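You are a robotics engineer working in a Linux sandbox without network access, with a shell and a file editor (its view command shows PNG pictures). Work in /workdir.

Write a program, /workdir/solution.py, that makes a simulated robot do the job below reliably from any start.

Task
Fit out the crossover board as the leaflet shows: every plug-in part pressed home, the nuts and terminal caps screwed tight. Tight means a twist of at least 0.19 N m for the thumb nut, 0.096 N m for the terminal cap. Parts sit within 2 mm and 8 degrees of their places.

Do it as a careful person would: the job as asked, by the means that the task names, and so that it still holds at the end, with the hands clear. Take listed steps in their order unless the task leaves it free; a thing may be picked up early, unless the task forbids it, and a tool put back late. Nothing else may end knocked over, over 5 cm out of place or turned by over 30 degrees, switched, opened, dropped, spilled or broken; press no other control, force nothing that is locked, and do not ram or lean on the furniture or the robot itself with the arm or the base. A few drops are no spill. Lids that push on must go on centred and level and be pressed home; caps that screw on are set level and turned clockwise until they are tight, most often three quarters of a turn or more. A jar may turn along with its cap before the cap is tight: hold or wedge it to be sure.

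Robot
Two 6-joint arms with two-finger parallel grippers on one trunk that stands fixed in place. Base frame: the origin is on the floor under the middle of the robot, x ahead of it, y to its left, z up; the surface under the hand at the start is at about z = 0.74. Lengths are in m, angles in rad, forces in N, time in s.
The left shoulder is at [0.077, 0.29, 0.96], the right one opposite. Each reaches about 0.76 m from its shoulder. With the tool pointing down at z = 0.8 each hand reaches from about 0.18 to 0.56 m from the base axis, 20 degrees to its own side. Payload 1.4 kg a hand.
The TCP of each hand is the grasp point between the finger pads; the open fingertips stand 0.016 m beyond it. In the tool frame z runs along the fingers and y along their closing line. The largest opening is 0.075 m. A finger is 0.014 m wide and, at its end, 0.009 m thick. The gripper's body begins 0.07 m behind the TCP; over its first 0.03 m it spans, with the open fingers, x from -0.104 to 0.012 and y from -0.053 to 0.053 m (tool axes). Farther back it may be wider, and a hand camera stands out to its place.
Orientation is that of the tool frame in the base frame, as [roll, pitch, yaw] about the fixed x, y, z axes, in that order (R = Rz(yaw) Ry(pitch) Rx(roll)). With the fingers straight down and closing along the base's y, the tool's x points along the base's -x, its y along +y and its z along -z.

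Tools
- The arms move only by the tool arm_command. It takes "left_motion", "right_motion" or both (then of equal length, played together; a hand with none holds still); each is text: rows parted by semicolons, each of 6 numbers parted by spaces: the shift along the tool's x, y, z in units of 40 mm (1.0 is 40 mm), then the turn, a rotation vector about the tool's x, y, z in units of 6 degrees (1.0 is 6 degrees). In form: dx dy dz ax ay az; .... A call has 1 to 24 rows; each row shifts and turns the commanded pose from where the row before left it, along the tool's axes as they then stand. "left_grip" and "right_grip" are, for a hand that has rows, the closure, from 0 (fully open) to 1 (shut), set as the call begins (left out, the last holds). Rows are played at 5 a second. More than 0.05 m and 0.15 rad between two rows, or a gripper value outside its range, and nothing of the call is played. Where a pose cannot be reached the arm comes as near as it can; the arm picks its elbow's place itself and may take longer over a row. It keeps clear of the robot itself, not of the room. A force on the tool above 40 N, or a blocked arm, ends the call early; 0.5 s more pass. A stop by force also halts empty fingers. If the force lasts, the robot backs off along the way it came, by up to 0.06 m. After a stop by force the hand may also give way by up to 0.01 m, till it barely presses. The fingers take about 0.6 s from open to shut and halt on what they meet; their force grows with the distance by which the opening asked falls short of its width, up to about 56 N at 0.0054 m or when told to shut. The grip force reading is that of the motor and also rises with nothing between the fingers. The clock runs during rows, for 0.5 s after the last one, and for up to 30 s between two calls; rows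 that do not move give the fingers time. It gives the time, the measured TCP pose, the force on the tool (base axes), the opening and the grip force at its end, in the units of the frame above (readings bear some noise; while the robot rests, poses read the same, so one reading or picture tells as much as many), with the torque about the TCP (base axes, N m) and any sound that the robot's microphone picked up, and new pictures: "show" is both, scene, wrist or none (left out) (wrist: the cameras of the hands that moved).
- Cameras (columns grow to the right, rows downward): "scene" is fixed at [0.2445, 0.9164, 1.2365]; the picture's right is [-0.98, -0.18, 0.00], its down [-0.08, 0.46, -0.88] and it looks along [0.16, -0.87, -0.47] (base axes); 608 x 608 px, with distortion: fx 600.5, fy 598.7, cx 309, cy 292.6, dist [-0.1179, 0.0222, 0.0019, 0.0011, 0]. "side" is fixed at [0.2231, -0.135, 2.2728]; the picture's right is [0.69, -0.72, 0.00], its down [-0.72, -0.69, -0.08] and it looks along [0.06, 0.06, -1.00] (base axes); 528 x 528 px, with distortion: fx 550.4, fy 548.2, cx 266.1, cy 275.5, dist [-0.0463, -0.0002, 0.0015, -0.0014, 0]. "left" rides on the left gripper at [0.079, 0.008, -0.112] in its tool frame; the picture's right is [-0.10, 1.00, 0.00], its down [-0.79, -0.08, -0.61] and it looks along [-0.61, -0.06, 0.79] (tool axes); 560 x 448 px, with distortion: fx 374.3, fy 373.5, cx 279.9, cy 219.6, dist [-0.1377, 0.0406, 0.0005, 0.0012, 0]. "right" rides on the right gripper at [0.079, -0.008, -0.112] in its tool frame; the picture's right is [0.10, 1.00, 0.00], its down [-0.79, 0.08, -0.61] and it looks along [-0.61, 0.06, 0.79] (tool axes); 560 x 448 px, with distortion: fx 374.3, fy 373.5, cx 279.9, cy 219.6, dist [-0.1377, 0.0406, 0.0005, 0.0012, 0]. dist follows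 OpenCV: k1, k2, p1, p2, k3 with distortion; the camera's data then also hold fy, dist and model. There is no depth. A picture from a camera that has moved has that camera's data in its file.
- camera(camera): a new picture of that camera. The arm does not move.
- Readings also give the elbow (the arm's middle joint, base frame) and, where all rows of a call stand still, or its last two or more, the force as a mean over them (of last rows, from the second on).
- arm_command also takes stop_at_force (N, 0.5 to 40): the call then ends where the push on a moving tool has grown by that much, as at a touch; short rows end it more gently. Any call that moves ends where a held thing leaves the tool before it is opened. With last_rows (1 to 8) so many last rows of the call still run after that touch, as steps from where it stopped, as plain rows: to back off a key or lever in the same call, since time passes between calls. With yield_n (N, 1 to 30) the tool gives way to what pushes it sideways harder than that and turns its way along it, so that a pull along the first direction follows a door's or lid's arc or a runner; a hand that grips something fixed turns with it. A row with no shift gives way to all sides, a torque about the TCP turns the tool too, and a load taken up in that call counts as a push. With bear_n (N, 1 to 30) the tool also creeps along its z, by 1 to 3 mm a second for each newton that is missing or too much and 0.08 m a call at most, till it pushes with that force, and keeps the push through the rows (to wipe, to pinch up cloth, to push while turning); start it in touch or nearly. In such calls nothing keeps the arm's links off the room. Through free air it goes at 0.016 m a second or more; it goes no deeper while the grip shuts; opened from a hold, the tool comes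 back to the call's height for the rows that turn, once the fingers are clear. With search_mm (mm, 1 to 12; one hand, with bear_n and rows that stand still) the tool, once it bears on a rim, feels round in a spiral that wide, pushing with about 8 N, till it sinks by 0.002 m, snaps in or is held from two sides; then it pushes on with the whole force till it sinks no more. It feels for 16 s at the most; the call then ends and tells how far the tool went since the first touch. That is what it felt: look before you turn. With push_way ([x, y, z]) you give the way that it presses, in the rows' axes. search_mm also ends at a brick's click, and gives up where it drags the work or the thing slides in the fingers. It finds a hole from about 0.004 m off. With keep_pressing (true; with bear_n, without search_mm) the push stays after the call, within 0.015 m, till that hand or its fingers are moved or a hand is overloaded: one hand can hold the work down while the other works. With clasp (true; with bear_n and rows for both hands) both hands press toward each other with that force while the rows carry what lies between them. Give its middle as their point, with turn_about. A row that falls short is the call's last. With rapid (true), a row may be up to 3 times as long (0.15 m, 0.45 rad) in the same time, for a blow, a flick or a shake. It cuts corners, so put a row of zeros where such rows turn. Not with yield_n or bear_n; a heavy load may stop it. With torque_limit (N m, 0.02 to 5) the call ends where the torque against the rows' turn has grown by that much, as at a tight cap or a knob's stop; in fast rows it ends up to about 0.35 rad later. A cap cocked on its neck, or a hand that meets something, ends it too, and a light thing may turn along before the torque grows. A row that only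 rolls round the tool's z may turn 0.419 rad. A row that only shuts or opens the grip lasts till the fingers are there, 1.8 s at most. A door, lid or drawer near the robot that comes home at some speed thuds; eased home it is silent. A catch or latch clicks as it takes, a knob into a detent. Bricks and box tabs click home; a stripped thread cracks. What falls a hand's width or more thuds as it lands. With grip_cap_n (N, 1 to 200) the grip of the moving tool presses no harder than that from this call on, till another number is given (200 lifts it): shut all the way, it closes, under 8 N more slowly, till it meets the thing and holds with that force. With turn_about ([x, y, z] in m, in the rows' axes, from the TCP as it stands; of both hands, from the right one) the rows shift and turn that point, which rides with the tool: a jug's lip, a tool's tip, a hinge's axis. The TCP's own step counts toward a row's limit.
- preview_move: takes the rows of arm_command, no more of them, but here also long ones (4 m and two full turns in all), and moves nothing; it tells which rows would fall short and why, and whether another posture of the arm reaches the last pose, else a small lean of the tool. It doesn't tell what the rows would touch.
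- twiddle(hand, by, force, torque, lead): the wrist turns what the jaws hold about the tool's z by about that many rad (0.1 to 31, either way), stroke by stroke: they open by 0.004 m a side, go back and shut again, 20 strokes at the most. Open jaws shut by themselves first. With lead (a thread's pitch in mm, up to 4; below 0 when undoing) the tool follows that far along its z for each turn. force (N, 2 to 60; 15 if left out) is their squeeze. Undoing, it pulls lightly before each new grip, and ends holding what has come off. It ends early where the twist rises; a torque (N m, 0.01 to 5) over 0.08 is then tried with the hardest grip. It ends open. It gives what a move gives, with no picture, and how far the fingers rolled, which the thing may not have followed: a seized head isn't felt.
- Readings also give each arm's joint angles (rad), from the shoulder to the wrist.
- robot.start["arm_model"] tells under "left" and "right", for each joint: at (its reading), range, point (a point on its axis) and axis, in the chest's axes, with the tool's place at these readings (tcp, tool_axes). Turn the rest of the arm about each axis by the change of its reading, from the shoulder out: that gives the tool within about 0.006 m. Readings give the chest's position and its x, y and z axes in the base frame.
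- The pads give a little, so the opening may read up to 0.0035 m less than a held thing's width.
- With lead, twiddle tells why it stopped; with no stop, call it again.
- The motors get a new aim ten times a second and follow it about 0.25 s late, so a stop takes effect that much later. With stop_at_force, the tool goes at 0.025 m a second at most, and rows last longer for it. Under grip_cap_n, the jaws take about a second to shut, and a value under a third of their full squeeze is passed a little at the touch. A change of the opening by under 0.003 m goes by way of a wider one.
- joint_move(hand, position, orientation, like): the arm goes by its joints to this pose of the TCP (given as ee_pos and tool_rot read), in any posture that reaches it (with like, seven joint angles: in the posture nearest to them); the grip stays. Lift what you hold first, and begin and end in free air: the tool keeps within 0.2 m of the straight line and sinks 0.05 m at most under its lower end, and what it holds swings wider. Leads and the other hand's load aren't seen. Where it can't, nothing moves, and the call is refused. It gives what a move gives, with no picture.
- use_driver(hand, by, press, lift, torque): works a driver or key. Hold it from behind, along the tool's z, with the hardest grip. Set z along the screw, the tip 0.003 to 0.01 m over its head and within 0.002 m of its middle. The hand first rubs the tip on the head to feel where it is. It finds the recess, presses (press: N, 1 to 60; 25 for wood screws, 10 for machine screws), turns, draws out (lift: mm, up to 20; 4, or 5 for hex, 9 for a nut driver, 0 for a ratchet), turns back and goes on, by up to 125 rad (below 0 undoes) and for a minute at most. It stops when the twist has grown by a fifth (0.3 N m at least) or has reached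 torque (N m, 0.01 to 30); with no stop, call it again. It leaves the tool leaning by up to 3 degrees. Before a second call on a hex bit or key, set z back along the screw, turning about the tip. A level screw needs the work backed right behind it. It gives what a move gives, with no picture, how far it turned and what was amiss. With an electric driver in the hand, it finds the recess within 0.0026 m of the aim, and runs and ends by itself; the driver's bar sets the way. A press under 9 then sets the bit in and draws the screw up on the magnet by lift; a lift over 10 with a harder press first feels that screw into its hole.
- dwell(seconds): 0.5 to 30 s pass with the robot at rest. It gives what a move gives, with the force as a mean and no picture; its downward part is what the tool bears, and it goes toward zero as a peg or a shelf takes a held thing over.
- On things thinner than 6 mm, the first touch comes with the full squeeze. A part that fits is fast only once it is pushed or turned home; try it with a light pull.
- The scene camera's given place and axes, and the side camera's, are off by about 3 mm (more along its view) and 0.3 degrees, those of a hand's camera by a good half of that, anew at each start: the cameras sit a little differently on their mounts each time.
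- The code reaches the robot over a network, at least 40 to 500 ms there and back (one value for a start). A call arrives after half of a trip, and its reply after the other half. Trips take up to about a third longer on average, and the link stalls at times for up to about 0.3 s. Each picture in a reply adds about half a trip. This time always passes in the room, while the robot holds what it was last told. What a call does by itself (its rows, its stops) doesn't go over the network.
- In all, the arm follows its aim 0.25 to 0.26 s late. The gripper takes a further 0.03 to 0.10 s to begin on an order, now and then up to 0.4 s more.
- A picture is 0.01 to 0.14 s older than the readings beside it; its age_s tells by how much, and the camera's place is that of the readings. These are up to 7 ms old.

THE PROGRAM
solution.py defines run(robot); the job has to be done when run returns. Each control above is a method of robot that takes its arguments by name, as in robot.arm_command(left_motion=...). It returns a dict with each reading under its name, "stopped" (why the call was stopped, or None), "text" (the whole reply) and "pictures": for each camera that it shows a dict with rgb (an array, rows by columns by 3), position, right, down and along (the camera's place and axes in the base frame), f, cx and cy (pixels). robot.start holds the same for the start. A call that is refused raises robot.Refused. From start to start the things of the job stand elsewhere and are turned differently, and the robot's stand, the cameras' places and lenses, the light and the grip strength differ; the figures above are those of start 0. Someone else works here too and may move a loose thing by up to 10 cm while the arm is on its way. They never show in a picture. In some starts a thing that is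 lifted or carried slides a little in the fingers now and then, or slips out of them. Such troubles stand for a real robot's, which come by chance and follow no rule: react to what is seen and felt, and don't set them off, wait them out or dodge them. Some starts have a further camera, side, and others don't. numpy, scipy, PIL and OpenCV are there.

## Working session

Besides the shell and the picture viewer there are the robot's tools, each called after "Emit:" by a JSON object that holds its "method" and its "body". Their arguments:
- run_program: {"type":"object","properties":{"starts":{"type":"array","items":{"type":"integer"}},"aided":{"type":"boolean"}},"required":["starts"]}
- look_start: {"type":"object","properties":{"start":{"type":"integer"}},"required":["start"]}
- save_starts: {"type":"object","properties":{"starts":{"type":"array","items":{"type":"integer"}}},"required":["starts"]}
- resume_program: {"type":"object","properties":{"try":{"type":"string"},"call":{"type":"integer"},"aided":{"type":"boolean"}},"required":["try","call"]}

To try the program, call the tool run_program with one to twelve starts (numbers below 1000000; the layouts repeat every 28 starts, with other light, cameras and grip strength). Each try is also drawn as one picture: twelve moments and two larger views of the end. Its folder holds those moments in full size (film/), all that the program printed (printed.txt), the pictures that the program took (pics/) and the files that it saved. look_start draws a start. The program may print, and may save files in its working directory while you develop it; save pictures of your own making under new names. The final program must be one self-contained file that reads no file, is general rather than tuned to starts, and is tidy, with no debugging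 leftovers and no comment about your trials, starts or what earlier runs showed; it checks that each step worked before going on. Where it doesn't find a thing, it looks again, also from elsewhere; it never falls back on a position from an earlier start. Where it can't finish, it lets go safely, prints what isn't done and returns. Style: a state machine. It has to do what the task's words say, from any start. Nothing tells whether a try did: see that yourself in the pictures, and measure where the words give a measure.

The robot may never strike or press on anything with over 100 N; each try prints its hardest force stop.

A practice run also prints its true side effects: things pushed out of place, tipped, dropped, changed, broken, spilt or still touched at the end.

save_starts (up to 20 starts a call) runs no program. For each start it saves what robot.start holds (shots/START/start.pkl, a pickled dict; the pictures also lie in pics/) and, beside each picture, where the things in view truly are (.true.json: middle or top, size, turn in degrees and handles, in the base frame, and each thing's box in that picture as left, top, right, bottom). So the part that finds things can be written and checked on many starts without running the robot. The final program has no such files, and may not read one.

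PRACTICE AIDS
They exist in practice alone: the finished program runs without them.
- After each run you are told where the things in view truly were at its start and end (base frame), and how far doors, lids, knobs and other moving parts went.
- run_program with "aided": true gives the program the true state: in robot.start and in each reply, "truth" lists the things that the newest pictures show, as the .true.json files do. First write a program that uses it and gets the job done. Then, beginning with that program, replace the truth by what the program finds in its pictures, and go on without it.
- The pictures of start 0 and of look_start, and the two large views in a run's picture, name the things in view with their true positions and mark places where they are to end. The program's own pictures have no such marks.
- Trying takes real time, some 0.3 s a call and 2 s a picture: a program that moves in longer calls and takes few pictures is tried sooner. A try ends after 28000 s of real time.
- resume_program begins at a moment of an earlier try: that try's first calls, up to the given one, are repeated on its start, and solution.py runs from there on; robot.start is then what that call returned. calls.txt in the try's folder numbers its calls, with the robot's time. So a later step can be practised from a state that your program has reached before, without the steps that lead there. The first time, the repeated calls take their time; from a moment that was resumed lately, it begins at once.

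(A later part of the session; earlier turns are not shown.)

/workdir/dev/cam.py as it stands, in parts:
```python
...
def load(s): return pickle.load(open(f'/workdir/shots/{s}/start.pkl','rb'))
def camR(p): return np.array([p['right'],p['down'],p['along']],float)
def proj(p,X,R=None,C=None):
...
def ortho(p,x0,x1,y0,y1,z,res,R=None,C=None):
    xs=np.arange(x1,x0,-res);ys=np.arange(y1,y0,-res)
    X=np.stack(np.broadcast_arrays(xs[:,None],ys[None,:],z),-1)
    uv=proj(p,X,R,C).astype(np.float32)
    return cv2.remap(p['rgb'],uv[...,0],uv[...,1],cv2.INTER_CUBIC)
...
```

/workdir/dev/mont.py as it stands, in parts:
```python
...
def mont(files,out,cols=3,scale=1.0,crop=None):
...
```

Emit:
{"method": "run_program", "body": {"starts": [0,1,9,3], "aided": true}}

```text
start 0: the program ran to its end; ended at 118 s after 68 calls; force stops 0; side effects: none; picture: runs/005_start0/film.png
truly, at the start (base frame, m): large coil middle [0.317, -0.516, 0.753], turned -157.0 degrees; medium coil middle [0.599, -0.279, 0.751], turned -36.0 degrees; small coil middle [0.274, 0.015, 0.749], turned 57.0 degrees; film capacitor middle [0.568, 0.109, 0.748], turned -114.0 degrees; box capacitor middle [0.404, 0.336, 0.746], turned 35.0 degrees; film capacitor middle [0.309, 0.472, 0.748], turned -93.0 degrees; can capacitor middle [0.298, 0.167, 0.751], turned 23.0 degrees; cement resistor middle [0.555, 0.01, 0.746], turned 111.0 degrees; power resistor middle [0.485, 0.428, 0.746], turned 67.0 degrees; cement resistor middle [0.286, 0.251, 0.746], turned -66.0 degrees; tweeter fuse middle [0.496, 0.342, 0.745], turned -126.0 degrees; link plug middle [0.573, 0.217, 0.746], turned 45.0 degrees; load plug middle [0.354, 0.142, 0.764], turned -105.0 degrees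; thumb nut middle [0.522, -0.435, 0.746], turned 71.0 degrees; thumb nut middle [0.33, -0.271, 0.746], turned -98.0 degrees; thumb nut middle [0.457, -0.222, 0.746], turned 87.0 degrees
truly, at the end (base frame, m): large coil middle [0.317, -0.516, 0.753], turned -157.0 degrees; medium coil middle [0.599, -0.279, 0.751], turned -36.0 degrees; small coil middle [0.274, 0.015, 0.749], turned 57.0 degrees; film capacitor middle [0.568, 0.109, 0.748], turned -114.0 degrees; box capacitor middle [0.404, 0.336, 0.746], turned 35.0 degrees; film capacitor middle [0.309, 0.472, 0.748], turned -93.0 degrees; can capacitor middle [0.298, 0.167, 0.751], turned 23.0 degrees; cement resistor middle [0.555, 0.01, 0.746], turned 111.0 degrees; power resistor middle [0.485, 0.428, 0.746], turned 67.0 degrees; cement resistor middle [0.286, 0.251, 0.746], turned -66.0 degrees; tweeter fuse middle [0.496, 0.342, 0.745], turned -126.0 degrees; link plug middle [0.573, 0.217, 0.746], turned 45.0 degrees; load plug middle [0.354, 0.142, 0.764], turned -105.0 degrees; thumb nut middle [0.522, -0.435, 0.746], turned 71.0 degrees; thumb nut middle [0.33, -0.271, 0.746], turned -98.0 degrees; thumb nut middle [0.457, -0.222, 0.746], turned 87.0 degrees
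 0.8485] e [ 0.8 -0.  -1.1] dq [-2.5  7.6 -6.6  4.7 -2.7  7.9] F [1.1, 0.4, -0.8] w 0.075 0.0 None t 82.9
r [ 0.3276 -0.0752  0.8843] e [ 0.4 -0.4 -3.6] dq [-3.   9.5  2.1 -3.8 -2.4 14.1] F [0.5, -1.2, -0.6] w 0.075 0.1 None t 84.3
r [0.2895 0.0503 0.8651] e [ 1.1 -2.1  1.2] dq [-2.7 -4.6  1.6  3.2  5.7 -6.3] F [-0.4, -1.8, -0.6] w 0.075 0.0 None t 86.0
r [ 0.2796 -0.0191  0.8728] e [ 0.  -0.5  1.4] dq [-2.3 -9.1  6.9 -5.3 -2.4 -6. ] F [-0.4, -0.9, -0.5] w 0.075 0.1 None t 87.6
r [0.4059 0.0416 0.9072] e [-1.1 -0.7  1.9] dq [ 1.1 -8.6  6.9 -1.6  2.6 -7. ] F [-3.7, -4.6, -0.8] w 0.075 0.0 None t 89.7
r [0.3076 0.05   0.8886] e [ 2.  -0.4  1.8] dq [-5.9 -4.3 -0.1 -1.1 -3.9  5.3] F [0.4, 0.5, -0.4] w 0.075 0.0 None t 92.1
r [ 0.3238 -0.0535  0.9129] e [-0.6  0.  -1.5] dq [ 3.7  0.1  5.4 -4.3  5.8  2.9] F [1.6, 1.1, 0.4] w 0.075 0.0 None t 93.8
r [ 0.3733 -0.0498  0.8725] e [ 0.7 -0.2  1.8] dq [-4.1 -3.2 -2.9  2.7 -4.1  9.2] F [-1.3, -1.1, 0.1] w 0.075 0.0 None t 96.2
r [ 0.3485 -0.0113  0.8848] e [ 1.1 -2.7 -4.1] dq [-5.1  7.3  5.3 -3.6  5.6  7. ] F [1.4, 0.6, -0.7] w 0.075 0.0 None t 97.5
r [0.3639 0.051  0.8425] e [ 0.9 -1.2 -1.6] dq [ -3.8  10.7 -13.5  13.9  -0.2   4.9] F [1.5, 1.4, 0.5] w 0.075 0.1 None t 99.3
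r [ 0.3375 -0.0468  0.8796] e [ 2.2  0.7 -1.5] dq [-1.1  4.9 -2.1 -7.8  2.9  0.4] F [0.9, 1.4, 0.5] w 0.075 0.3 None t 101.0
r [ 0.417  -0.0441  0.8381] e [0.2 1.6 2.3] dq [ 1.  -3.9 -2.9  1.  -3.   5.8] F [0.1, 0.6, 0.1] w 0.075 0.1 None t 102.7
r [ 0.3985 -0.1188  0.8988] e [-0.3 -0.7  1.6] dq [  0.8 -12.5  12.3  -8.8   5.1   2.6] F [-1.2, -0.4, 0.0] w 0.075 0.1 None t 104.3
r [ 0.3771 -0.1761  0.8531] e [ 0.3  0.5 -1.1] dq [  2.1  11.3 -11.5   9.6   2.9   4.2] F [2.1, 0.2, 0.0] w 0.075 0.1 None t 106.0
r [ 0.3525 -0.2434  0.8824] e [ 0.8  0.5 -1.8] dq [ 2.4 11.2 -5.   0.7 -0.  -7.6] F [-2.3, -0.2, -1.7] w 0.075 0.0 None t 107.8
r [ 0.3215 -0.167   0.8772] e [ 1.2  0.3 -0.4] dq [-3.5  8.9 -7.5  2.8 -4.4  2.2] F [0.7, 0.8, 0.1] w 0.075 0.1 None t 109.3
r [ 0.313  -0.0433  0.8498] e [ 0.1 -0.6  1.2] dq [-3.2 -7.5  6.6 -5.7 -5.  -3.3] F [0.0, -0.9, 0.5] w 0.075 0.0 None t 110.9
r [ 0.3585 -0.1016  0.8371] e [-0.8  0.8  0.9] dq [ 1.6 -5.6  4.2 -3.7 -4.8 -7.2] F [-0.4, 0.6, 0.0] w 0.075 0.2 None t 112.8
r [ 0.3585 -0.1016  0.8871] e [-0.8 -0.3 -3.8] dq [ -1.6   6.1   7.8 -10.1  -6.1  -6.9] F [0.1, -0.1, -1.7] w 0.075 0.1 None t 113.8
r [ 0.28 -0.45  0.98] e [ 0.1  0.6 -3. ] dq [ 3.   1.5 10.8 -9.9  2.   2.6] F [3.9, -0.9, 0.8] w 0.075 0.1 None t 117.0

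start 1: the program ran to its end; ended at 131 s after 68 calls; force stops 0; side effects: none; picture: runs/005_start1/film.png
truly, at the start (base frame, m): large coil middle [0.419, -0.329, 0.753], turned 83.0 degrees; medium coil middle [0.589, -0.353, 0.751], turned -110.0 degrees; small coil middle [0.587, -0.143, 0.749], turned 42.0 degrees; film capacitor middle [0.584, 0.251, 0.748], turned -80.0 degrees; box capacitor middle [0.607, 0.047, 0.746], turned -113.0 degrees; film capacitor middle [0.68, 0.489, 0.748], turned 12.0 degrees; can capacitor middle [0.505, 0.193, 0.761], turned 155.0 degrees; cement resistor middle [0.436, 0.421, 0.746], turned 83.0 degrees; power resistor middle [0.349, 0.415, 0.746], turned -105.0 degrees; cement resistor middle [0.666, 0.325, 0.746], turned 62.0 degrees; tweeter fuse middle [0.351, 0.229, 0.745], turned -128.0 degrees; link plug middle [0.602, 0.501, 0.746], turned 162.0 degrees; load plug middle [0.538, 0.464, 0.749], turned -98.0 degrees; thumb nut middle [0.364, -0.187, 0.746], turned -165.0 degrees; thumb nut middle [0.36, -0.417, 0.746], turned 17.0 degrees; thumb nut middle [0.483, -0.212, 0.746], turned -106.0 degrees
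truly, at the end (base frame, m): large coil middle [0.419, -0.329, 0.753], turned 83.0 degrees; medium coil middle [0.589, -0.353, 0.751], turned -110.0 degrees; small coil middle [0.587, -0.143, 0.749], turned 42.0 degrees; film capacitor middle [0.584, 0.251, 0.748], turned -80.0 degrees; box capacitor middle [0.607, 0.047, 0.746], turned -113.0 degrees; film capacitor middle [0.68, 0.489, 0.748], turned 12.0 degrees; can capacitor middle [0.505, 0.193, 0.761], turned 155.0 degrees; cement resistor middle [0.436, 0.421, 0.746], turned 83.0 degrees; power resistor middle [0.349, 0.415, 0.746], turned -105.0 degrees; cement resistor middle [0.666, 0.325, 0.746], turned 62.0 degrees; tweeter fuse middle [0.351, 0.229, 0.745], turned -128.0 degrees; link plug middle [0.602, 0.501, 0.746], turned 162.0 degrees; load plug middle [0.538, 0.464, 0.749], turned -98.0 degrees; thumb nut middle [0.364, -0.187, 0.746], turned -165.0 degrees; thumb nut middle [0.36, -0.417, 0.746], turned 17.0 degrees; thumb nut middle [0.483, -0.212, 0.746], turned -106.0 degrees
  4.2 -4.6  5.   5.3  0.9] F [1.7, 0.6, 0.2] w 0.0749 0.1 None t 89.8
r [ 0.4572 -0.0886  0.8491] e [ 0.6 -1.2 -1.5] dq [-4.6  6.5 -5.2  4.3 -5.3 -4.5] F [1.7, -0.1, 0.1] w 0.0749 0.0 None t 91.7
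r [0.4462 0.0337 0.8541] e [ 0.8 -2.8 -0.1] dq [-4.4 -2.8  4.2  0.8  1.6 -5.1] F [-2.2, -2.2, -0.8] w 0.0749 0.0 None t 93.5
r [ 0.4422 -0.0865  0.8607] e [ 1.2  1.5 -2.5] dq [  0.7   6.2   1.  -11.6  -4.1  -4.7] F [0.1, 1.7, -0.1] w 0.0749 0.1 None t 95.9
r [ 0.4215 -0.0752  0.8739] e [ 2.   0.  -2.3] dq [ -3.6  14.5 -13.3   4.7  -3.9  -4.5] F [3.2, 2.1, 0.2] w 0.0749 0.1 None t 97.7
r [ 0.3255 -0.0205  0.8708] e [-0.1 -0.7 -1.2] dq [ -5.7   2.9   0.2   0.2 -11.   -4.2] F [1.1, 2.2, -0.3] w 0.0749 0.1 None t 99.6
r [ 0.3473 -0.0319  0.8998] e [-2.1  0.1  0.7] dq [ 3.5 -8.9 10.6 -5.5 -1.2 -4.8] F [-1.5, -1.9, -0.3] w 0.0749 0.0 None t 101.0
r [ 0.407  -0.0408  0.912 ] e [-1.8 -0.3  0.4] dq [ 2.8 -7.8  9.9 -4.6  3.7 -8. ] F [-1.6, -0.5, 0.4] w 0.0749 0.0 None t 103.2
r [ 0.43   -0.0244  0.8657] e [ 1.4 -0.1  3.9] dq [ -0.2  -2.  -13.3  11.    4.4 -10.2] F [1.2, 1.1, 1.4] w 0.0749 0.0 None t 104.6
r [0.34   0.0275 0.9041] e [1.3 1.1 1.6] dq [-2.2 -0.3 -6.4 -0.2 -3.8 -0.9] F [-1.2, -1.9, -0.8] w 0.0749 0.1 None t 106.6
r [0.4411 0.0505 0.8413] e [-1.1  2.   2.8] dq [  2.    9.  -29.9  27.9  -7.    5.2] F [-4.2, -5.2, -0.6] w 0.0749 0.1 None t 108.5
r [0.3886 0.0359 0.887 ] e [ 2.4  0.9 -1.8] dq [ -1.2  10.8 -11.2   0.6   4.5   7.7] F [1.4, 1.6, 0.4] w 0.0749 0.0 None t 110.5
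r [0.3782 0.0813 0.8873] e [ 0.9 -0.8  3. ] dq [-0.7 -2.6 -7.4  5.9  4.9 -6.3] F [-2.6, -1.8, -0.4] w 0.0749 0.0 None t 112.3
r [ 0.4507 -0.0156  0.8496] e [0.7 3.1 4. ] dq [  3.1   5.6 -27.1  14.5  -3.5   7.5] F [-1.3, 0.0, 0.4] w 0.0749 0.1 None t 114.2
r [0.3736 0.0924 0.8459] e [-0.2 -1.5 -2.6] dq [ 0.1  9.2 -7.7  8.   5.4 -5.4] F [1.8, 2.7, 0.3] w 0.0749 0.1 None t 116.0
r [0.3856 0.0765 0.8321] e [1.4 0.2 1.6] dq [ -2.2   8.4 -23.2  13.2   0.1   4.5] F [-1.1, -3.4, -0.3] w 0.0749 0.1 None t 119.7
r [0.444  0.0108 0.84  ] e [-1.8  0.8 -3.3] dq [ 5.   7.8 -1.1  0.4  5.7  7.5] F [2.3, 1.7, 0.5] w 0.0749 0.0 None t 122.2
r [ 0.3197 -0.0635  0.8685] e [ 0.6  0.5 -1. ] dq [-1.6  7.8 -6.5  2.9 -3.6 -2.1] F [-1.0, -0.5, -0.6] w 0.0749 0.1 None t 125.0
r [ 0.3197 -0.0635  0.9185] e [ 0.4 -0.3 -2.9] dq [-2.3  8.4  0.7 -2.9 -1.9 -0.5] F [-1.1, -0.7, -2.5] w 0.0749 0.0 None t 126.2
r [ 0.28 -0.45  0.98] e [ 1.7  0.4 -2.8] dq [ 5.5  8.6  2.3 -7.3  3.8  9.1] F [2.0, -1.0, -0.1] w 0.0749 0.1 None t 129.8

start 9: the program ran to its end; ended at 128 s after 68 calls; force stops 0; side effects: none; picture: runs/005_start9/film.png
truly, at the start (base frame, m): large coil middle [0.412, -0.185, 0.753], turned -46.0 degrees; medium coil middle [0.324, -0.223, 0.751], turned 78.0 degrees; small coil middle [0.534, -0.208, 0.749], turned 29.0 degrees; film capacitor middle [0.23, 0.318, 0.748], turned -59.0 degrees; box capacitor middle [0.484, 0.3, 0.746], turned 160.0 degrees; film capacitor middle [0.256, 0.363, 0.748], turned -13.0 degrees; can capacitor middle [0.334, 0.294, 0.751], turned -23.0 degrees; cement resistor middle [0.539, 0.185, 0.746], turned -167.0 degrees; power resistor middle [0.514, 0.426, 0.746], turned -131.0 degrees; cement resistor middle [0.243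, 0.241, 0.746], turned 95.0 degrees; tweeter fuse middle [0.429, 0.322, 0.745], turned -121.0 degrees; link plug middle [0.464, 0.597, 0.746], turned -73.0 degrees; load plug middle [0.215, 0.037, 0.749], turned 130.0 degrees; thumb nut middle [0.313, -0.104, 0.746], turned -146.0 degrees; thumb nut middle [0.298, -0.4, 0.746], turned 172.0 degrees; thumb nut middle [0.518, 0.113, 0.746], turned 165.0 degrees
truly, at the end (base frame, m): large coil middle [0.412, -0.185, 0.753], turned -46.0 degrees; medium coil middle [0.324, -0.223, 0.751], turned 78.0 degrees; small coil middle [0.534, -0.208, 0.749], turned 29.0 degrees; film capacitor middle [0.23, 0.318, 0.748], turned -59.0 degrees; box capacitor middle [0.484, 0.3, 0.746], turned 160.0 degrees; film capacitor middle [0.256, 0.363, 0.748], turned -13.0 degrees; can capacitor middle [0.334, 0.294, 0.751], turned -23.0 degrees; cement resistor middle [0.539, 0.185, 0.746], turned -167.0 degrees; power resistor middle [0.514, 0.426, 0.746], turned -131.0 degrees; cement resistor middle [0.243, 0.241, 0.746], turned 95.0 degrees; tweeter fuse middle [0.429, 0.322, 0.745], turned -121.0 degrees; link plug middle [0.464, 0.597, 0.746], turned -73.0 degrees; load plug middle [0.215, 0.037, 0.749], turned 130.0 degrees; thumb nut middle [0.313, -0.104, 0.746], turned -146.0 degrees; thumb nut middle [0.298, -0.4, 0.746], turned 172.0 degrees; thumb nut middle [0.518, 0.113, 0.746], turned 165.0 degrees
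 0.8502] e [0.2 2.5 2.6] dq [ 3.7 -7.7  0.3 -5.8 -0.5 -2.5] F [-0.1, 1.6, 0.2] w 0.0748 0.0 None t 90.6
r [ 0.303  -0.0185  0.8459] e [ 1.   0.2 -2.5] dq [  2.7  12.9 -11.3   3.3   8.1  -8.6] F [1.6, 2.4, 0.2] w 0.0748 0.1 None t 91.9
r [0.3094 0.0757 0.8577] e [-0.5 -2.2 -3.1] dq [-2.6  6.2  1.6  3.5 -1.1 -3.2] F [0.4, 1.5, 0.0] w 0.0748 0.0 None t 93.5
r [0.334  0.0101 0.9014] e [-0.2  3.  -1.3] dq [ 3.9 10.3 -9.7 -0.7 -4.4 -6.3] F [0.8, 0.6, -0.4] w 0.0748 0.1 None t 95.0
r [ 0.3681 -0.0446  0.8512] e [1.  0.9 2.8] dq [ 2.2 -6.1 -3.   1.3  4.7  2.1] F [0.4, 1.4, 0.4] w 0.0748 0.1 None t 96.5
r [0.3155 0.0291 0.8372] e [-0.6 -0.8  0.9] dq [ -4.5  -5.    4.3   0.6 -11.3  -0.6] F [-0.6, -1.0, -0.8] w 0.0748 0.1 None t 98.7
r [0.2941 0.0318 0.88  ] e [ 0.6 -2.2 -4.2] dq [-2.3  6.8  6.1 -4.2  4.5 -2.2] F [-0.9, -0.6, -0.6] w 0.0748 0.1 None t 100.2
r [0.3288 0.0372 0.8415] e [-0.9  1.4 -2.1] dq [  2.2  11.9 -11.4   7.2  -5.   -6.4] F [2.0, 1.3, 0.3] w 0.0748 0.0 None t 102.0
r [0.2793 0.0653 0.8709] e [ 2.1 -0.9 -1.8] dq [-2.6  9.2 -8.4  7.   8.2  6.1] F [0.9, 0.3, 0.4] w 0.0748 0.1 None t 104.1
r [ 0.2634 -0.0868  0.9044] e [ 1.  -0.1 -0.8] dq [ 1.5 -0.7  4.2 -8.2  7.9  3.2] F [1.1, 0.9, -1.1] w 0.0748 0.1 None t 106.1
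r [ 0.2898 -0.1381  0.8794] e [0.  0.3 0.7] dq [ 4.6  3.3 -8.5 10.   7.1  3.7] F [1.6, 1.2, 0.0] w 0.0748 0.0 None t 107.8
r [0.2924 0.1655 0.8333] e [-0.4  0.1  2.5] dq [-0.1 -8.7  7.1 -3.6 -3.4 -4.1] F [-0.2, -2.9, 0.0] w 0.0748 0.1 None t 111.0
r [0.3336 0.1466 0.8903] e [-0.1  0.3  1.6] dq [  1.9   3.7 -14.3   8.3   4.   -6.7] F [-2.3, -2.7, -1.4] w 0.0748 0.2 None t 113.1
r [0.2907 0.0767 0.9419] e [ 1.3  1.3 -2.4] dq [  3.9  15.2 -18.7   6.4  11.8  -4.7] F [2.4, 1.5, 0.3] w 0.0748 0.1 None t 114.9
r [0.2823 0.084  0.8852] e [1.1 0.3 0.5] dq [-3.4  5.  -9.9  6.5 -4.6 -0.6] F [0.7, -0.6, 0.3] w 0.0748 0.1 None t 116.5
r [0.2789 0.0227 0.9277] e [ 0.5  1.2 -1.3] dq [ 0.6  2.3  1.7 -7.  -0.5  2.3] F [0.7, 2.3, -0.2] w 0.0748 0.1 None t 118.0
r [0.2692 0.1455 0.8841] e [ 1.7 -2.2  0.7] dq [-3.3 -1.8 -1.4  6.1  6.5 -8.1] F [-0.5, -1.2, -0.6] w 0.0748 0.1 None t 119.7
r [0.3042 0.0246 0.8567] e [-0.2  2.9 -0.1] dq [  1.6  11.3 -18.8  12.   -6.    4.2] F [1.3, 1.5, 0.6] w 0.0748 0.0 None t 121.7
r [0.3042 0.0246 0.9067] e [-1.8 -0.1 -2.9] dq [ 1.1  6.7  0.   3.2 -6.3  1.2] F [-1.3, -0.9, -1.8] w 0.0748 0.1 None t 122.8
r [ 0.28 -0.45  0.98] e [ 3.  -0.9 -0.2] dq [  7.5  11.  -10.9  -0.8   9.5   7. ] F [3.7, -1.2, 1.9] w 0.0748 0.0 None t 126.9

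start 3: the program ran to its end; ended at 123 s after 67 calls; force stops 0; side effects: none; picture: runs/005_start3/film.png
truly, at the start (base frame, m): large coil middle [0.64, -0.314, 0.753], turned 80.0 degrees; medium coil middle [0.544, -0.162, 0.751], turned 134.0 degrees; small coil middle [0.44, -0.32, 0.749], turned 53.0 degrees; film capacitor middle [0.513, 0.195, 0.748], turned -33.0 degrees; box capacitor middle [0.278, -0.05, 0.746], turned 92.0 degrees; film capacitor middle [0.341, 0.517, 0.748], turned 28.0 degrees; can capacitor middle [0.299, 0.28, 0.751], turned 27.0 degrees; cement resistor middle [0.591, 0.22, 0.746], turned -61.0 degrees; power resistor middle [0.557, 0.418, 0.746], turned 30.0 degrees; cement resistor middle [0.405, 0.17, 0.746], turned -21.0 degrees; tweeter fuse middle [0.295, 0.366, 0.745], turned -21.0 degrees; link plug middle [0.514, 0.318, 0.746], turned -35.0 degrees; load plug middle [0.273, 0.049, 0.749], turned -173.0 degrees; thumb nut middle [0.539, -0.014, 0.746], turned -122.0 degrees; thumb nut middle [0.446, -0.224, 0.746], turned 32.0 degrees; thumb nut middle [0.374, -0.271, 0.746], turned 76.0 degrees
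truly, at the end (base frame, m): large coil middle [0.64, -0.314, 0.753], turned 80.0 degrees; medium coil middle [0.544, -0.162, 0.751], turned 134.0 degrees; small coil middle [0.44, -0.32, 0.749], turned 53.0 degrees; film capacitor middle [0.513, 0.195, 0.748], turned -33.0 degrees; box capacitor middle [0.278, -0.05, 0.746], turned 92.0 degrees; film capacitor middle [0.341, 0.517, 0.748], turned 28.0 degrees; can capacitor middle [0.299, 0.28, 0.751], turned 27.0 degrees; cement resistor middle [0.591, 0.22, 0.746], turned -61.0 degrees; power resistor middle [0.557, 0.418, 0.746], turned 30.0 degrees; cement resistor middle [0.405, 0.17, 0.746], turned -21.0 degrees; tweeter fuse middle [0.295, 0.366, 0.745], turned -21.0 degrees; link plug middle [0.514, 0.318, 0.746], turned -35.0 degrees; load plug middle [0.273, 0.049, 0.749], turned -173.0 degrees; thumb nut middle [0.539, -0.014, 0.746], turned -122.0 degrees; thumb nut middle [0.446, -0.224, 0.746], turned 32.0 degrees; thumb nut middle [0.374, -0.271, 0.746], turned 76.0 degrees
[-1.7  9.  -0.9 -2.3  8.  -1.2] F [-3.5, -1.8, -2.3] w 0.0753 0.1 None t 86.8
r [ 0.3855 -0.0318  0.8383] e [-1.  -1.9 -1.2] dq [ 0.8 -1.7  7.2 -1.3  7.1 -6.9] F [-1.4, -0.9, 0.8] w 0.0753 0.0 None t 88.5
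r [0.4266 0.0045 0.8314] e [ 0.3 -1.2  1.2] dq [-4.8 -0.6 -3.2  6.8 -6.1  3. ] F [2.8, 3.3, 0.0] w 0.0753 0.0 None t 89.8
r [ 0.3777 -0.052   0.8756] e [ 1.4  0.9 -0.6] dq [ -3.1   8.2 -11.    2.7  -7.3  -5.1] F [3.8, 3.9, 0.4] w 0.0753 0.0 None t 91.3
r [0.3414 0.0268 0.8897] e [ 1.2 -0.6  2.2] dq [ -1.4   0.3 -10.3   9.2   3.1  -5.1] F [0.0, -1.1, -0.7] w 0.0753 0.1 None t 92.9
r [ 0.3427 -0.0065  0.9228] e [-0.8  1.3 -2.7] dq [ 2.5 10.6 -5.3  2.3 -3.3 -1.5] F [-0.2, 0.0, -1.2] w 0.0753 0.0 None t 94.2
r [0.3018 0.0593 0.9356] e [-0.5  0.  -2.1] dq [ -1.   11.7 -10.1  11.2  -3.9   6.8] F [-0.1, -0.2, -0.2] w 0.0753 0.1 None t 95.9
r [0.3713 0.046  0.8792] e [-1.1  1.4  1.4] dq [ 1.2 -4.7  3.9 -4.6 -8.  -7.3] F [-2.4, -2.4, -0.8] w 0.0753 0.0 None t 97.7
r [0.3605 0.0893 0.8722] e [ 1.  -0.9 -4.7] dq [-4.1 12.  -3.8 -0.2 -3.6 -0.6] F [3.4, 4.5, 0.5] w 0.0753 0.0 None t 99.4
r [ 0.4306 -0.0809  0.8408] e [ 0.9  1.8 -2.9] dq [  0.4  14.6 -14.8   4.2  -5.1   4.6] F [1.0, 1.5, -0.4] w 0.0753 0.1 None t 101.5
r [0.4144 0.0278 0.8557] e [ 0.3 -1.8 -2.9] dq [-2.6  6.  -0.2  0.8  2.7 -4.6] F [1.6, 0.7, -0.4] w 0.0753 0.1 None t 103.2
r [0.314  0.0546 0.8705] e [ 1.9  2.5 -2.9] dq [ -3.1  18.9 -22.1   6.4  -6.    7.1] F [0.8, 1.7, 0.4] w 0.0753 0.0 None t 105.6
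r [ 0.3273 -0.0623  0.8952] e [ 0.3 -0.7 -1.3] dq [ 0.3  4.  -0.5  0.5  6.9  5.7] F [0.4, 1.6, 0.0] w 0.0753 0.1 None t 108.7
r [ 0.3775 -0.1409  0.8531] e [0.9 0.3 2.8] dq [ 3.6 -7.  -3.8  5.   8.3  2.4] F [-0.1, 0.0, 0.0] w 0.0753 0.1 None t 110.2
r [0.364  0.0006 0.8382] e [-0.2 -2.2 -1.1] dq [-1.9  0.9  0.2  6.5  6.1  5. ] F [-1.0, 0.3, 0.2] w 0.0753 0.1 None t 112.2
r [ 0.3054 -0.0758  0.8603] e [-0.4  0.  -2.5] dq [ 3.   8.5 -0.7 -2.1  6.4  8.5] F [0.3, 0.7, -0.5] w 0.0753 0.1 None t 113.7
r [ 0.3177 -0.1889  0.9173] e [-2.2 -0.6 -3.8] dq [ 0.9  3.2 11.3 -5.3 -2.4 -3.7] F [-1.4, -0.3, -0.6] w 0.0753 0.0 None t 115.6
r [ 0.3898 -0.2083  0.8472] e [-4.  -0.2  0.3] dq [  3.9 -16.   18.3  -7.1  10.   14.6] F [-1.9, 0.7, -0.3] w 0.0753 0.2 None t 117.8
r [ 0.3898 -0.2083  0.8972] e [-1.5  0.1 -3.3] dq [  4.3   0.7  10.5 -11.8   9.5  13.1] F [-1.7, -0.2, -2.3] w 0.0753 0.0 None t 118.9
r [ 0.28 -0.45  0.98] e [ 0.2  3.2 -2.9] dq [ 8.1 -1.5 13.6 -7.6 -3.9  2.5] F [-1.5, 2.0, -1.1] w 0.0753 0.1 None t 121.8
```

```bash
cd /workdir; ls runs; cut -c1-220 runs/*_start1/printed.txt | head -40
```

```text
002_start1
004_start0
005_start0
005_start1
005_start3
005_start9
[0.4525 0.0212 0.755 ]
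l [0.28 0.45 0.98] e [-0.2  2.6  2.1] dq [  7.5   1.9 -10.8   6.4  -0.4   7.9] F [-0.4, -0.1, 0.5] w 0.075 0.0 None t 1.2
r [ 0.28 -0.45  0.98] e [-0.4  0.   0.1] dq [ 1.8 -5.8  5.7 -5.   4.8  3.3] F [1.7, -0.4, 0.2] w 0.0749 0.0 None t 2.1
l [0.4087 0.1199 0.9113] e [-1.9  1.1  1.2] dq [-0.7 -7.9  6.5  2.9 -2.7 -0.4] F [-1.4, 1.0, -0.3] w 0.075 0.0 None t 5.6
l [0.4162 0.0528 0.9124] e [-0.1  2.8  0.4] dq [ 3.3 -4.3  3.8  3.5 -4.2  6.7] F [-2.1, 0.7, -1.3] w 0.075 0.0 None t 7.0
l [0.4004 0.0136 0.866 ] e [2.2 0.6 3. ] dq [ 6.7 -2.7 -6.8  4.8  8.7  6.8] F [0.6, -1.0, 0.4] w 0.075 0.0 None t 8.5
l [0.3887 0.1492 0.9035] e [-0.4 -0.5  0.5] dq [-1.1 -2.6  1.6 -0.9  1.4  0.9] F [1.9, -0.4, -0.9] w 0.075 0.1 None t 10.5
l [0.3945 0.0399 0.8585] e [-0.1  1.3  5. ] dq [  2.  -16.3   3.    6.3  -2.6  -5.8] F [0.6, 0.1, 0.6] w 0.075 0.1 None t 12.5
l [0.3309 0.0876 0.8673] e [ 0.3 -0.7  0.5] dq [-4.4  2.2 -7.3  8.1 -8.3 -5.8] F [0.7, -0.4, 0.4] w 0.075 0.0 None t 14.2
l [0.4215 0.1718 0.8827] e [-2.   1.4  0.4] dq [  1.6 -14.9  19.3 -11.8  -2.6  -0.7] F [-2.4, 0.3, -0.6] w 0.075 0.1 None t 16.0
l [0.4228 0.2126 0.8619] e [ 0.7 -1.7  3.1] dq [ -0.6 -12.8   7.6 -10.2   8.   -4.1] F [0.6, 0.4, 0.4] w 0.075 0.1 None t 17.4
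l [0.4662 0.0996 0.884 ] e [-0.7 -0.9  2.6] dq [-0.8 -8.5  4.3 -1.   5.2  3. ] F [-2.0, 1.1, -0.8] w 0.075 0.0 None t 19.2
l [0.4709 0.0272 0.8305] e [1.1 2.9 1. ] dq [ 5.6 -3.9  2.7  2.7 -0.4  8.6] F [-2.4, 1.7, -0.6] w 0.075 0.1 None t 20.9
l [0.4143 0.0208 0.8482] e [ 1.9 -0.5  0.6] dq [ 3.2 -2.2  0.9 -6.7  5.3  5.7] F [-0.4, -0.1, -0.6] w 0.075 0.1 None t 22.5
l [0.3988 0.0081 0.8684] e [-0.3  0.3 -0.5] dq [ -2.3  -8.9  16.2 -13.   -5.6   6.7] F [-1.2, 1.6, -1.2] w 0.075 0.0 None t 25.3
l [0.4495 0.103  0.8416] e [0.7 1.  3. ] dq [ 2.8 -1.7 -8.8  8.6  1.2  7.2] F [-4.5, 2.1, -0.6] w 0.075 0.2 None t 27.2
l [ 0.4306 -0.0159  0.8685] e [-1.1  1.1 -1.1] dq [ 1.3  2.1  0.4  5.2  3.1 -1. ] F [0.8, -1.6, 0.3] w 0.075 0.1 None t 29.0
l [ 0.3548 -0.0718  0.9019] e [-1.2  1.  -2.8] dq [  1.   -3.9  17.5 -10.8   5.2   4.4] F [-0.9, 2.9, -0.3] w 0.075 0.1 None t 30.6
l [ 0.3929 -0.0586  0.869 ] e [-0.4 -0.3  5.3] dq [  0.5 -18.1  11.7  -7.6   5.2  10.2] F [-1.3, -0.7, 0.7] w 0.075 0.1 None t 32.2
l [ 0.3344 -0.0745  0.9132] e [ 1.6  0.7 -2.8] dq [  1.8   0.9   9.4 -12.2  -4.9   4.4] F [1.0, -0.8, 0.0] w 0.075 0.0 None t 34.0
l [0.4159 0.0785 0.897 ] e [ 0.1 -2.9 -1.2] dq [ -3.9  10.8 -13.7   5.2   4.2  -1.7] F [-1.6, 2.6, -1.1] w 0.075 0.1 None t 36.3
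l [0.3926 0.0331 0.9189] e [ 0.6  1.6 -2.2] dq [ 2.5  1.7  5.8 -6.  -2.3  8.9] F [1.7, -1.5, 1.2] w 0.075 0.1 None t 37.8
l [0.4396 0.081  0.8486] e [-0.1 -1.   4. ] dq [-0.1 -9.8  0.3  1.8  5.3  2.8] F [-1.8, 1.4, 0.2] w 0.075 0.1 None t 39.4
l [0.4557 0.0245 0.8332] e [-0.4  2.4  2.1] dq [ 3.3 -8.4  5.8  4.4 -1.7 -3.6] F [-2.4, 1.5, 0.0] w 0.075 0.1 None t 41.0
l [0.412  0.0774 0.881 ] e [ 2.8 -2.6 -0.6] dq [ -1.7  11.5 -14.5  -0.7  -0.2  -1.1] F [1.8, -0.7, -0.8] w 0.075 0.1 None t 42.6
l [0.4628 0.1244 0.8432] e [-0.7 -0.1  1.3] dq [-2.7 -4.   0.5  2.7 -4.7  4.6] F [-1.1, 0.7, 0.5] w 0.075 0.1 None t 45.2
l [0.3753 0.0204 0.8485] e [ 0.6  0.5 -2.1] dq [ 5.3  8.7 -4.8  1.1  7.9  8. ] F [0.4, -0.9, -0.5] w 0.075 0.1 None t 47.2
l [0.3913 0.0628 0.9435] e [-1.   2.1 -0. ] dq [  1.4 -13.4  20.1 -11.1  -4.8   2.6] F [-4.8, 1.5, -2.2] w 0.075 0.0 None t 49.3
l [0.4247 0.1073 0.8587] e [-0.9  0.3  1.5] dq [ 1.8 -5.7  4.7  0.9  5.7  3.1] F [-1.2, 0.4, -0.3] w 0.075 0.1 None t 51.1
l [ 0.3813 -0.0039  0.8497] e [-1.3  0.5 -2.9] dq [-0.4  3.7  5.2 -2.8  2.3 -2.3] F [-1.1, 2.0, -0.7] w 0.075 0.1 None t 53.5
l [ 0.3393 -0.0258  0.9103] e [1.4 1.8 1.5] dq [  3.1 -10.8  12.4  -7.3  -5.6  -2.3] F [1.8, -2.1, 1.1] w 0.075 0.0 None t 55.1
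l [0.3777 0.0749 0.8561] e [ 0.1 -1.1 -1.7] dq [-0.1  7.1 -4.2 -1.6  5.5  8.5] F [1.7, -1.3, -0.1] w 0.075 0.1 None t 58.2
l [0.3312 0.0436 0.8838] e [ 2.   1.4 -0.2] dq [ 5.3  1.3 -0.4 -3.3 -2.2  8.2] F [0.9, -1.0, -0.4] w 0.075 0.1 None t 59.6
l [0.3312 0.0436 0.9338] e [ 1.2  3.1 -2.7] dq [ 7.6 -0.2 10.6 -9.6 -0.3 12.2] F [-0.3, 0.8, -1.1] w 0.075 0.1 None t 60.8
l [0.28 0.45 0.98] e [-0.2 -0.5 -2. ] dq [-2.   4.9  3.6 -1.7 -2.  -3.6] F [-2.5, -1.3, -1.6] w 0.075 0.0 None t 64.4
r [ 0.4236 -0.0906  0.8689] e [ 1.4 -0.6  2. ] dq [-1.5 -0.9 -6.5  5.2  3.9  3. ] F [0.1, 0.0, 1.4] w 0.0749 0.1 None t 68.1
r [ 0.4012 -0.09    0.8923] e [1.9 1.1 0. ] dq [  2.2  10.  -14.7   7.    6.2   6.7] F [0.8, 0.4, 0.3] w 0.0749 0.1 None t 69.5
r [ 0.4097 -0.1243  0.8313] e [-0.1  2.8  2.2] dq [ 3.6 -4.6 -2.1  1.5 -8.4 -6.9] F [-0.3, 0.8, 1.1] w 0.0749 0.1 None t 71.3
r [ 0.314  -0.1772  0.8847] e [2.  2.6 1.7] dq [  4.7   6.5 -10.7   0.1   1.1   5.1] F [0.9, -0.1, -0.1] w 0.0749 0.1 None t 73.1
r [ 0.3515 -0.0292  0.8365] e [-1.  -1.2  0.3] dq [-0.7 -8.9 12.8 -8.4 -1.6 -4.4] F [-1.3, -1.2, 0.4] w 0.0749 0.0 None t 75.4
```

```bash
cd /workdir/dev; cat > data.py <<'E'
import pickle,numpy as np
def runlog(r): return pickle.load(open(f'/workdir/runs/{r}/log.pkl','rb'))
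def pics(r):
    d=runlog(r);out=[]
    for h in ('left','right'):
        for e in d[h]:
            if h in e['r']['pictures']: out.append((h,e['r']['pictures'][h],e['r']))
    return d,out
E
python3 - <<'E'
from data import *;from mont import mont;import cv2
d,P=pics('005_start1')
ims=[]
for i in (0,3,5,7,16,20,22,33,35,40,42,50):
    im=P[i][1]['rgb'][...,::-1].copy();cv2.putText(im,str(i),(3,20),0,0.7,(0,255,255),2);ims.append(im)
mont(ims,'t.png',4,0.8)
E
```

```text
(no output)
```

View /workdir/dev/t.png

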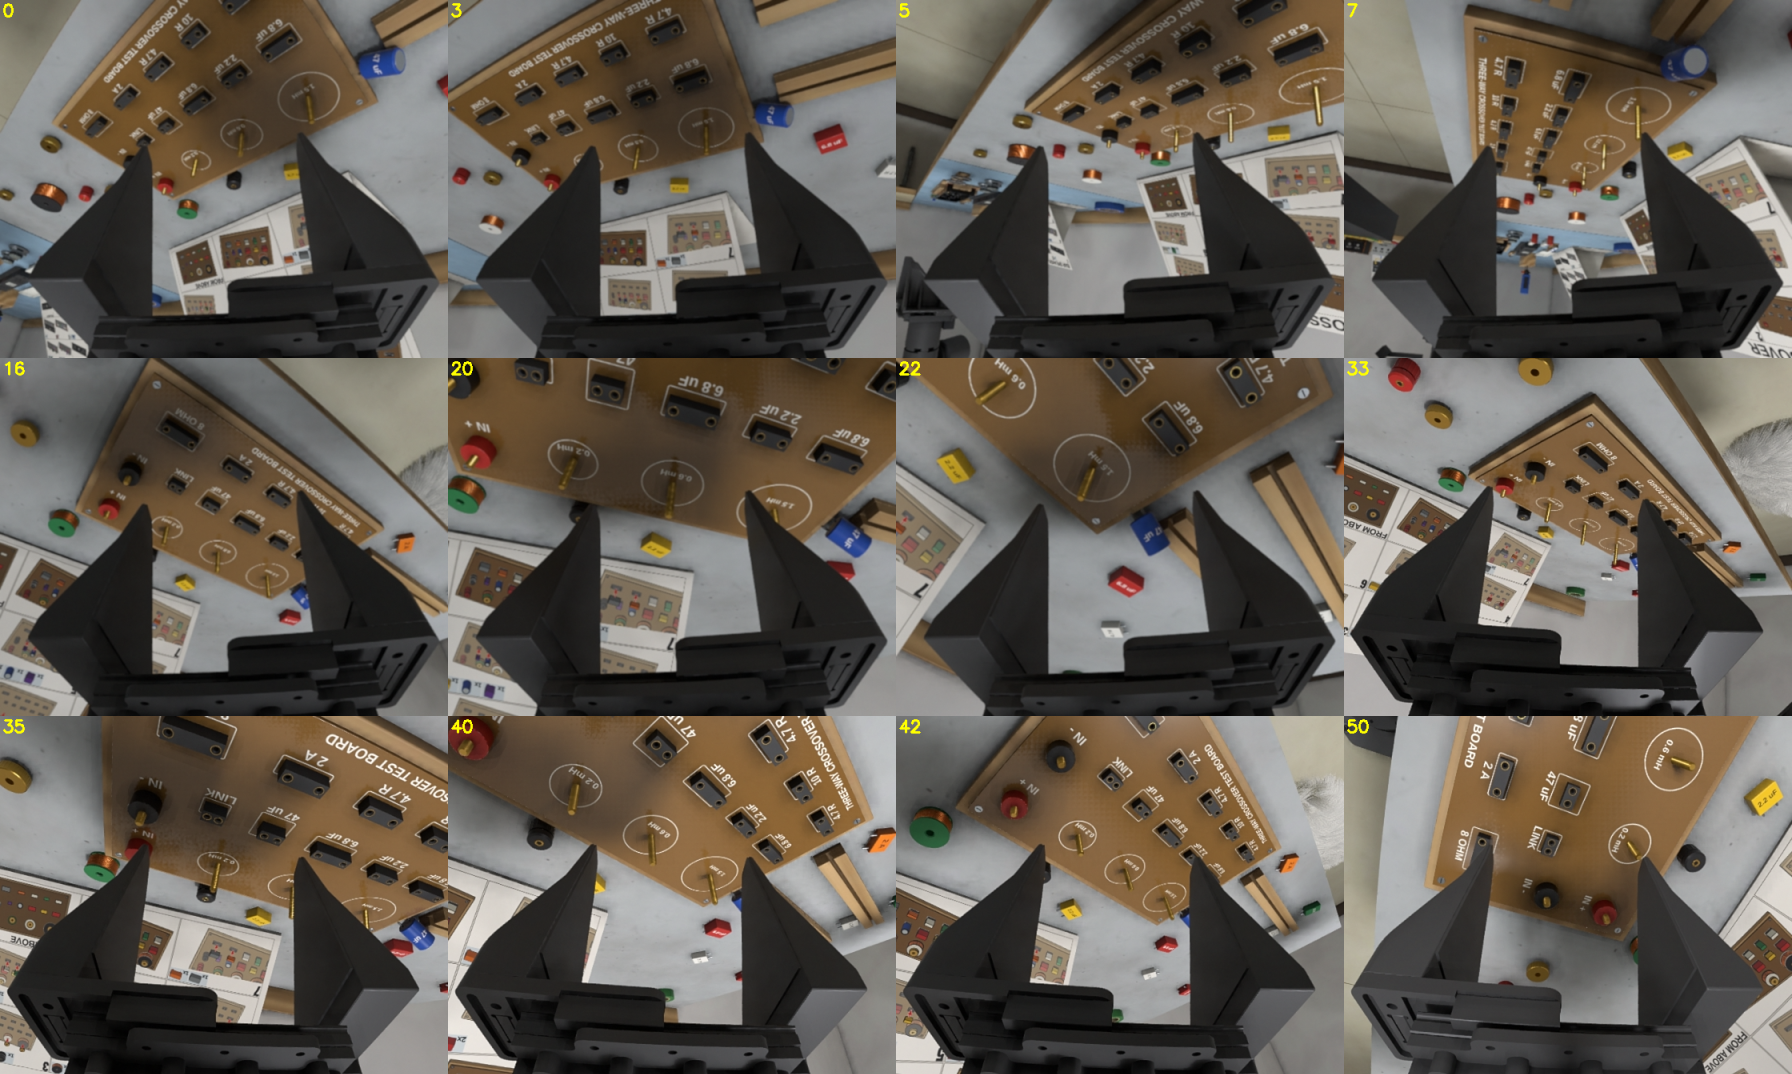

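```bash
cd /workdir/dev; cat > ba1.py <<'E'
from data import *;from cam import *;import cv2
from scipy.spatial.transform import Rotation as Rot
from scipy.optimize import least_squares
from scipy.sparse import lil_matrix
RES=0.0005;X0,X1,Y0,Y1=-0.14,0.14,-0.19,0.19
def gmask(P,h):
    a=np.array([p['rgb'] for hh,p,r in P if hh==h]).max(-1).astype('f4')
    sd=np.percentile(a,90,axis=0)
    m=(sd<105).astype('u1');m[:140]=0;m[350:]=1
    m=cv2.morphologyEx(m,cv2.MORPH_CLOSE,np.ones((15,15)))
    return cv2.dilate(m,np.ones((9,9)))
d,P=pics('005_start1');M={h:gmask(P,h) for h in ('left','right')}
V=[]
for r in ('005_start0','005_start1','005_start9','005_start3'):
    d,P=pics(r)
    for h,p,rr in P: V.append(dict(run=r,h=h,p=p,R=camR(p),C=np.array(p['position'])-d['B'],r={k:v for k,v in rr.items() if k!='pictures'},B=d['B']))
def orth(v,res=RES,rgb=False):
    p=dict(v['p']);p['rgb']=np.dstack([p['rgb'],(1-M[v['h']])*255])
    o=ortho(p,X0,X1,Y0,Y1,0,res,v['R'],v['C']);m=cv2.erode((o[...,3]>250).astype('u1'),np.ones((5,5)))
    if rgb: return o[...,:3],m
    b=np.log(o[...,2].astype('f4')+25);s=0.003/res
    f=(b-cv2.GaussianBlur(b*m,(0,0),s)/(cv2.GaussianBlur(m.astype('f4'),(0,0),s)+1e-4))*m
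    return np.maximum(f,0),m
def px2X(uv,res=RES): uv=np.array(uv,float);return np.c_[X1-uv[:,1]*res,Y1-uv[:,0]*res,np.zeros(len(uv))]
def pnp(v,X,uv):
    def f(x): return (proj(v['p'],X,v['R']@Rot.from_rotvec(x[:3]).as_matrix(),v['C']+x[3:])-uv).ravel()
    x=least_squares(lambda x:np.r_[f(x),x[:3]*3,x[3:]*30],np.zeros(6),loss='cauchy',f_scale=1.0).x
    e=np.linalg.norm(f(x).reshape(-1,2),axis=1)
    v['R']=v['R']@Rot.from_rotvec(x[:3]).as_matrix();v['C']=v['C']+x[3:];return e
def match(v,ref,pts,rad,hw=20):
    f,m=orth(v);I=[];UV=[]
    for i,(u,w) in enumerate(pts):
        if m[w-hw:w+hw+1,u-hw:u+hw+1].mean()<0.95: continue
        a=f[max(0,w-hw-rad):w+hw+rad+1,max(0,u-hw-rad):u+hw+rad+1]
        if a.shape!=(2*(hw+rad)+1,)*2: continue
        c=cv2.matchTemplate(a,ref[w-hw:w+hw+1,u-hw:u+hw+1],cv2.TM_CCOEFF_NORMED);y,x=np.unravel_index(c.argmax(),c.shape)
        if c[y,x]<0.55 or not(0<x<2*rad and 0<y<2*rad): continue
        sx=0.5*(c[y,x-1]-c[y,x+1])/(c[y,x-1]-2*c[y,x]+c[y,x+1]);sy=0.5*(c[y-1,x]-c[y+1,x])/(c[y-1,x]-2*c[y,x]+c[y+1,x])
        I.append(i);UV.append((u+x-rad+sx,w+y-rad+sy))
    if len(I)<8: return None
    return np.array(I),proj(v['p'],px2X(UV),v['R'],v['C'])
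if __name__=='__main__':
    cov=[orth(v,0.002)[1][20:120,17:173].mean()*abs(v['C'][2])/np.linalg.norm(v['C']) for v in V]
    k=int(np.argmax(cov));print(k,cov[k]);ref,rm=orth(V[k]);box=np.zeros_like(rm);box[90:470,80:680]=1;ref*=box
    for it in range(4):
        pts=cv2.goodFeaturesToTrack(cv2.GaussianBlur(ref,(0,0),1),150,0.01,16,mask=box,blockSize=15)[:,0].astype(int);X=px2X(pts)
        obs=[]
        for j,v in enumerate(V):
            if not v.get('ok'):
                v['R']=camR(v['p']);v['C']=np.array(v['p']['position'])-v['B']
                f,m=orth(v);f=cv2.GaussianBlur(np.minimum(f,0.3),(0,0),2)[::2,::2];rf=cv2.GaussianBlur(ref,(0,0),2)[::2,::2];best=(-1,)
                for a in range(-8,9,2):
                    t=cv2.warpAffine(rf,cv2.getRotationMatrix2D((190,140),a,1),(380,280))[35:-35,35:-35]
                    c=cv2.matchTemplate(f,t,cv2.TM_CCOEFF_NORMED);y,x=np.unravel_index(c.argmax(),c.shape)
                    if c[y,x]>best[0]:best=(c[y,x],a,x-35,y-35)
                _,a,x,y=best;Z=Rot.from_euler('z',-a,degrees=True).as_matrix()
                v['C']=Z@(v['C']+[y*0.001,x*0.001,0]);v['R']=v['R']@Z.T
            v['ok']=False
            for rad in (16,8,4):
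                mm=match(v,ref,pts,rad)
                if mm is None: break
                e=pnp(v,X[mm[0]],mm[1])
            if mm is not None and (e<1.5).sum()>=12: v['ok']=True;obs.append((j,mm[0][e<2.5],mm[1][e<2.5]))
        print(it,len(obs),'of',len(V))
        n=len(obs)
        def fun(x):
            Y=X.copy();Y[:,:2]+=x[6*n:].reshape(-1,2)*1e-3;o=[]
            Rs=Rot.from_rotvec(x[:6*n].reshape(n,6)[:,:3]*1e-2).as_matrix()
            for a,(j,I,uv) in enumerate(obs):
                v=V[j];o.append((proj(v['p'],Y[I],v['R']@Rs[a],v['C']+x[6*a+3:6*a+6]*1e-3)-uv).ravel())
            return np.r_[np.concatenate(o),x[6*n:]*0.03]
        N=sum(2*len(o[1]) for o in obs);S=lil_matrix((N+2*len(X),6*n+2*len(X)),dtype=int);r=0
        for a,(j,I,uv) in enumerate(obs):
            S[r:r+2*len(I),6*a:6*a+6]=1
            for i in I: S[r:r+2,6*n+2*i:6*n+2*i+2]=1;r+=2
        for i in range(2*len(X)): S[N+i,6*n+i]=1
        s=least_squares(fun,np.zeros(S.shape[1]),jac_sparsity=S,loss='soft_l1',f_scale=0.3,max_nfev=25,x_scale='jac');x=s.x
        print('med px',np.median(np.abs(s.fun[:N])),'moved',np.abs(x[6*n:]).mean())
        for a,(j,I,uv) in enumerate(obs):
            V[j]['R']=V[j]['R']@Rot.from_rotvec(x[6*a:6*a+3]*1e-2).as_matrix();V[j]['C']=V[j]['C']+x[6*a+3:6*a+6]*1e-3;V[j]['n']=len(I)
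        acc=0;w=0;col=0
        for j,I,uv in obs:
            f,m=orth(V[j]);ww=m/np.linalg.norm(V[j]['C'])**2;acc=acc+f*ww;w=w+ww;col=col+orth(V[j],rgb=True)[0]*ww[...,None]
        ref=(acc/(w+1e-6)).astype('f4')*box
        cv2.imwrite('t.png',cv2.resize((col/(w[...,None]+1e-6))[...,::-1].astype('u1'),None,fx=2,fy=2,interpolation=2))
    pickle.dump((V,M),open('ba1.pkl','wb'))
E
time python3 ba1.py
```

```text
Still running in the background as job /tmp/bash_jobs.1000/7e0f04eee679 (pid 1480).
```

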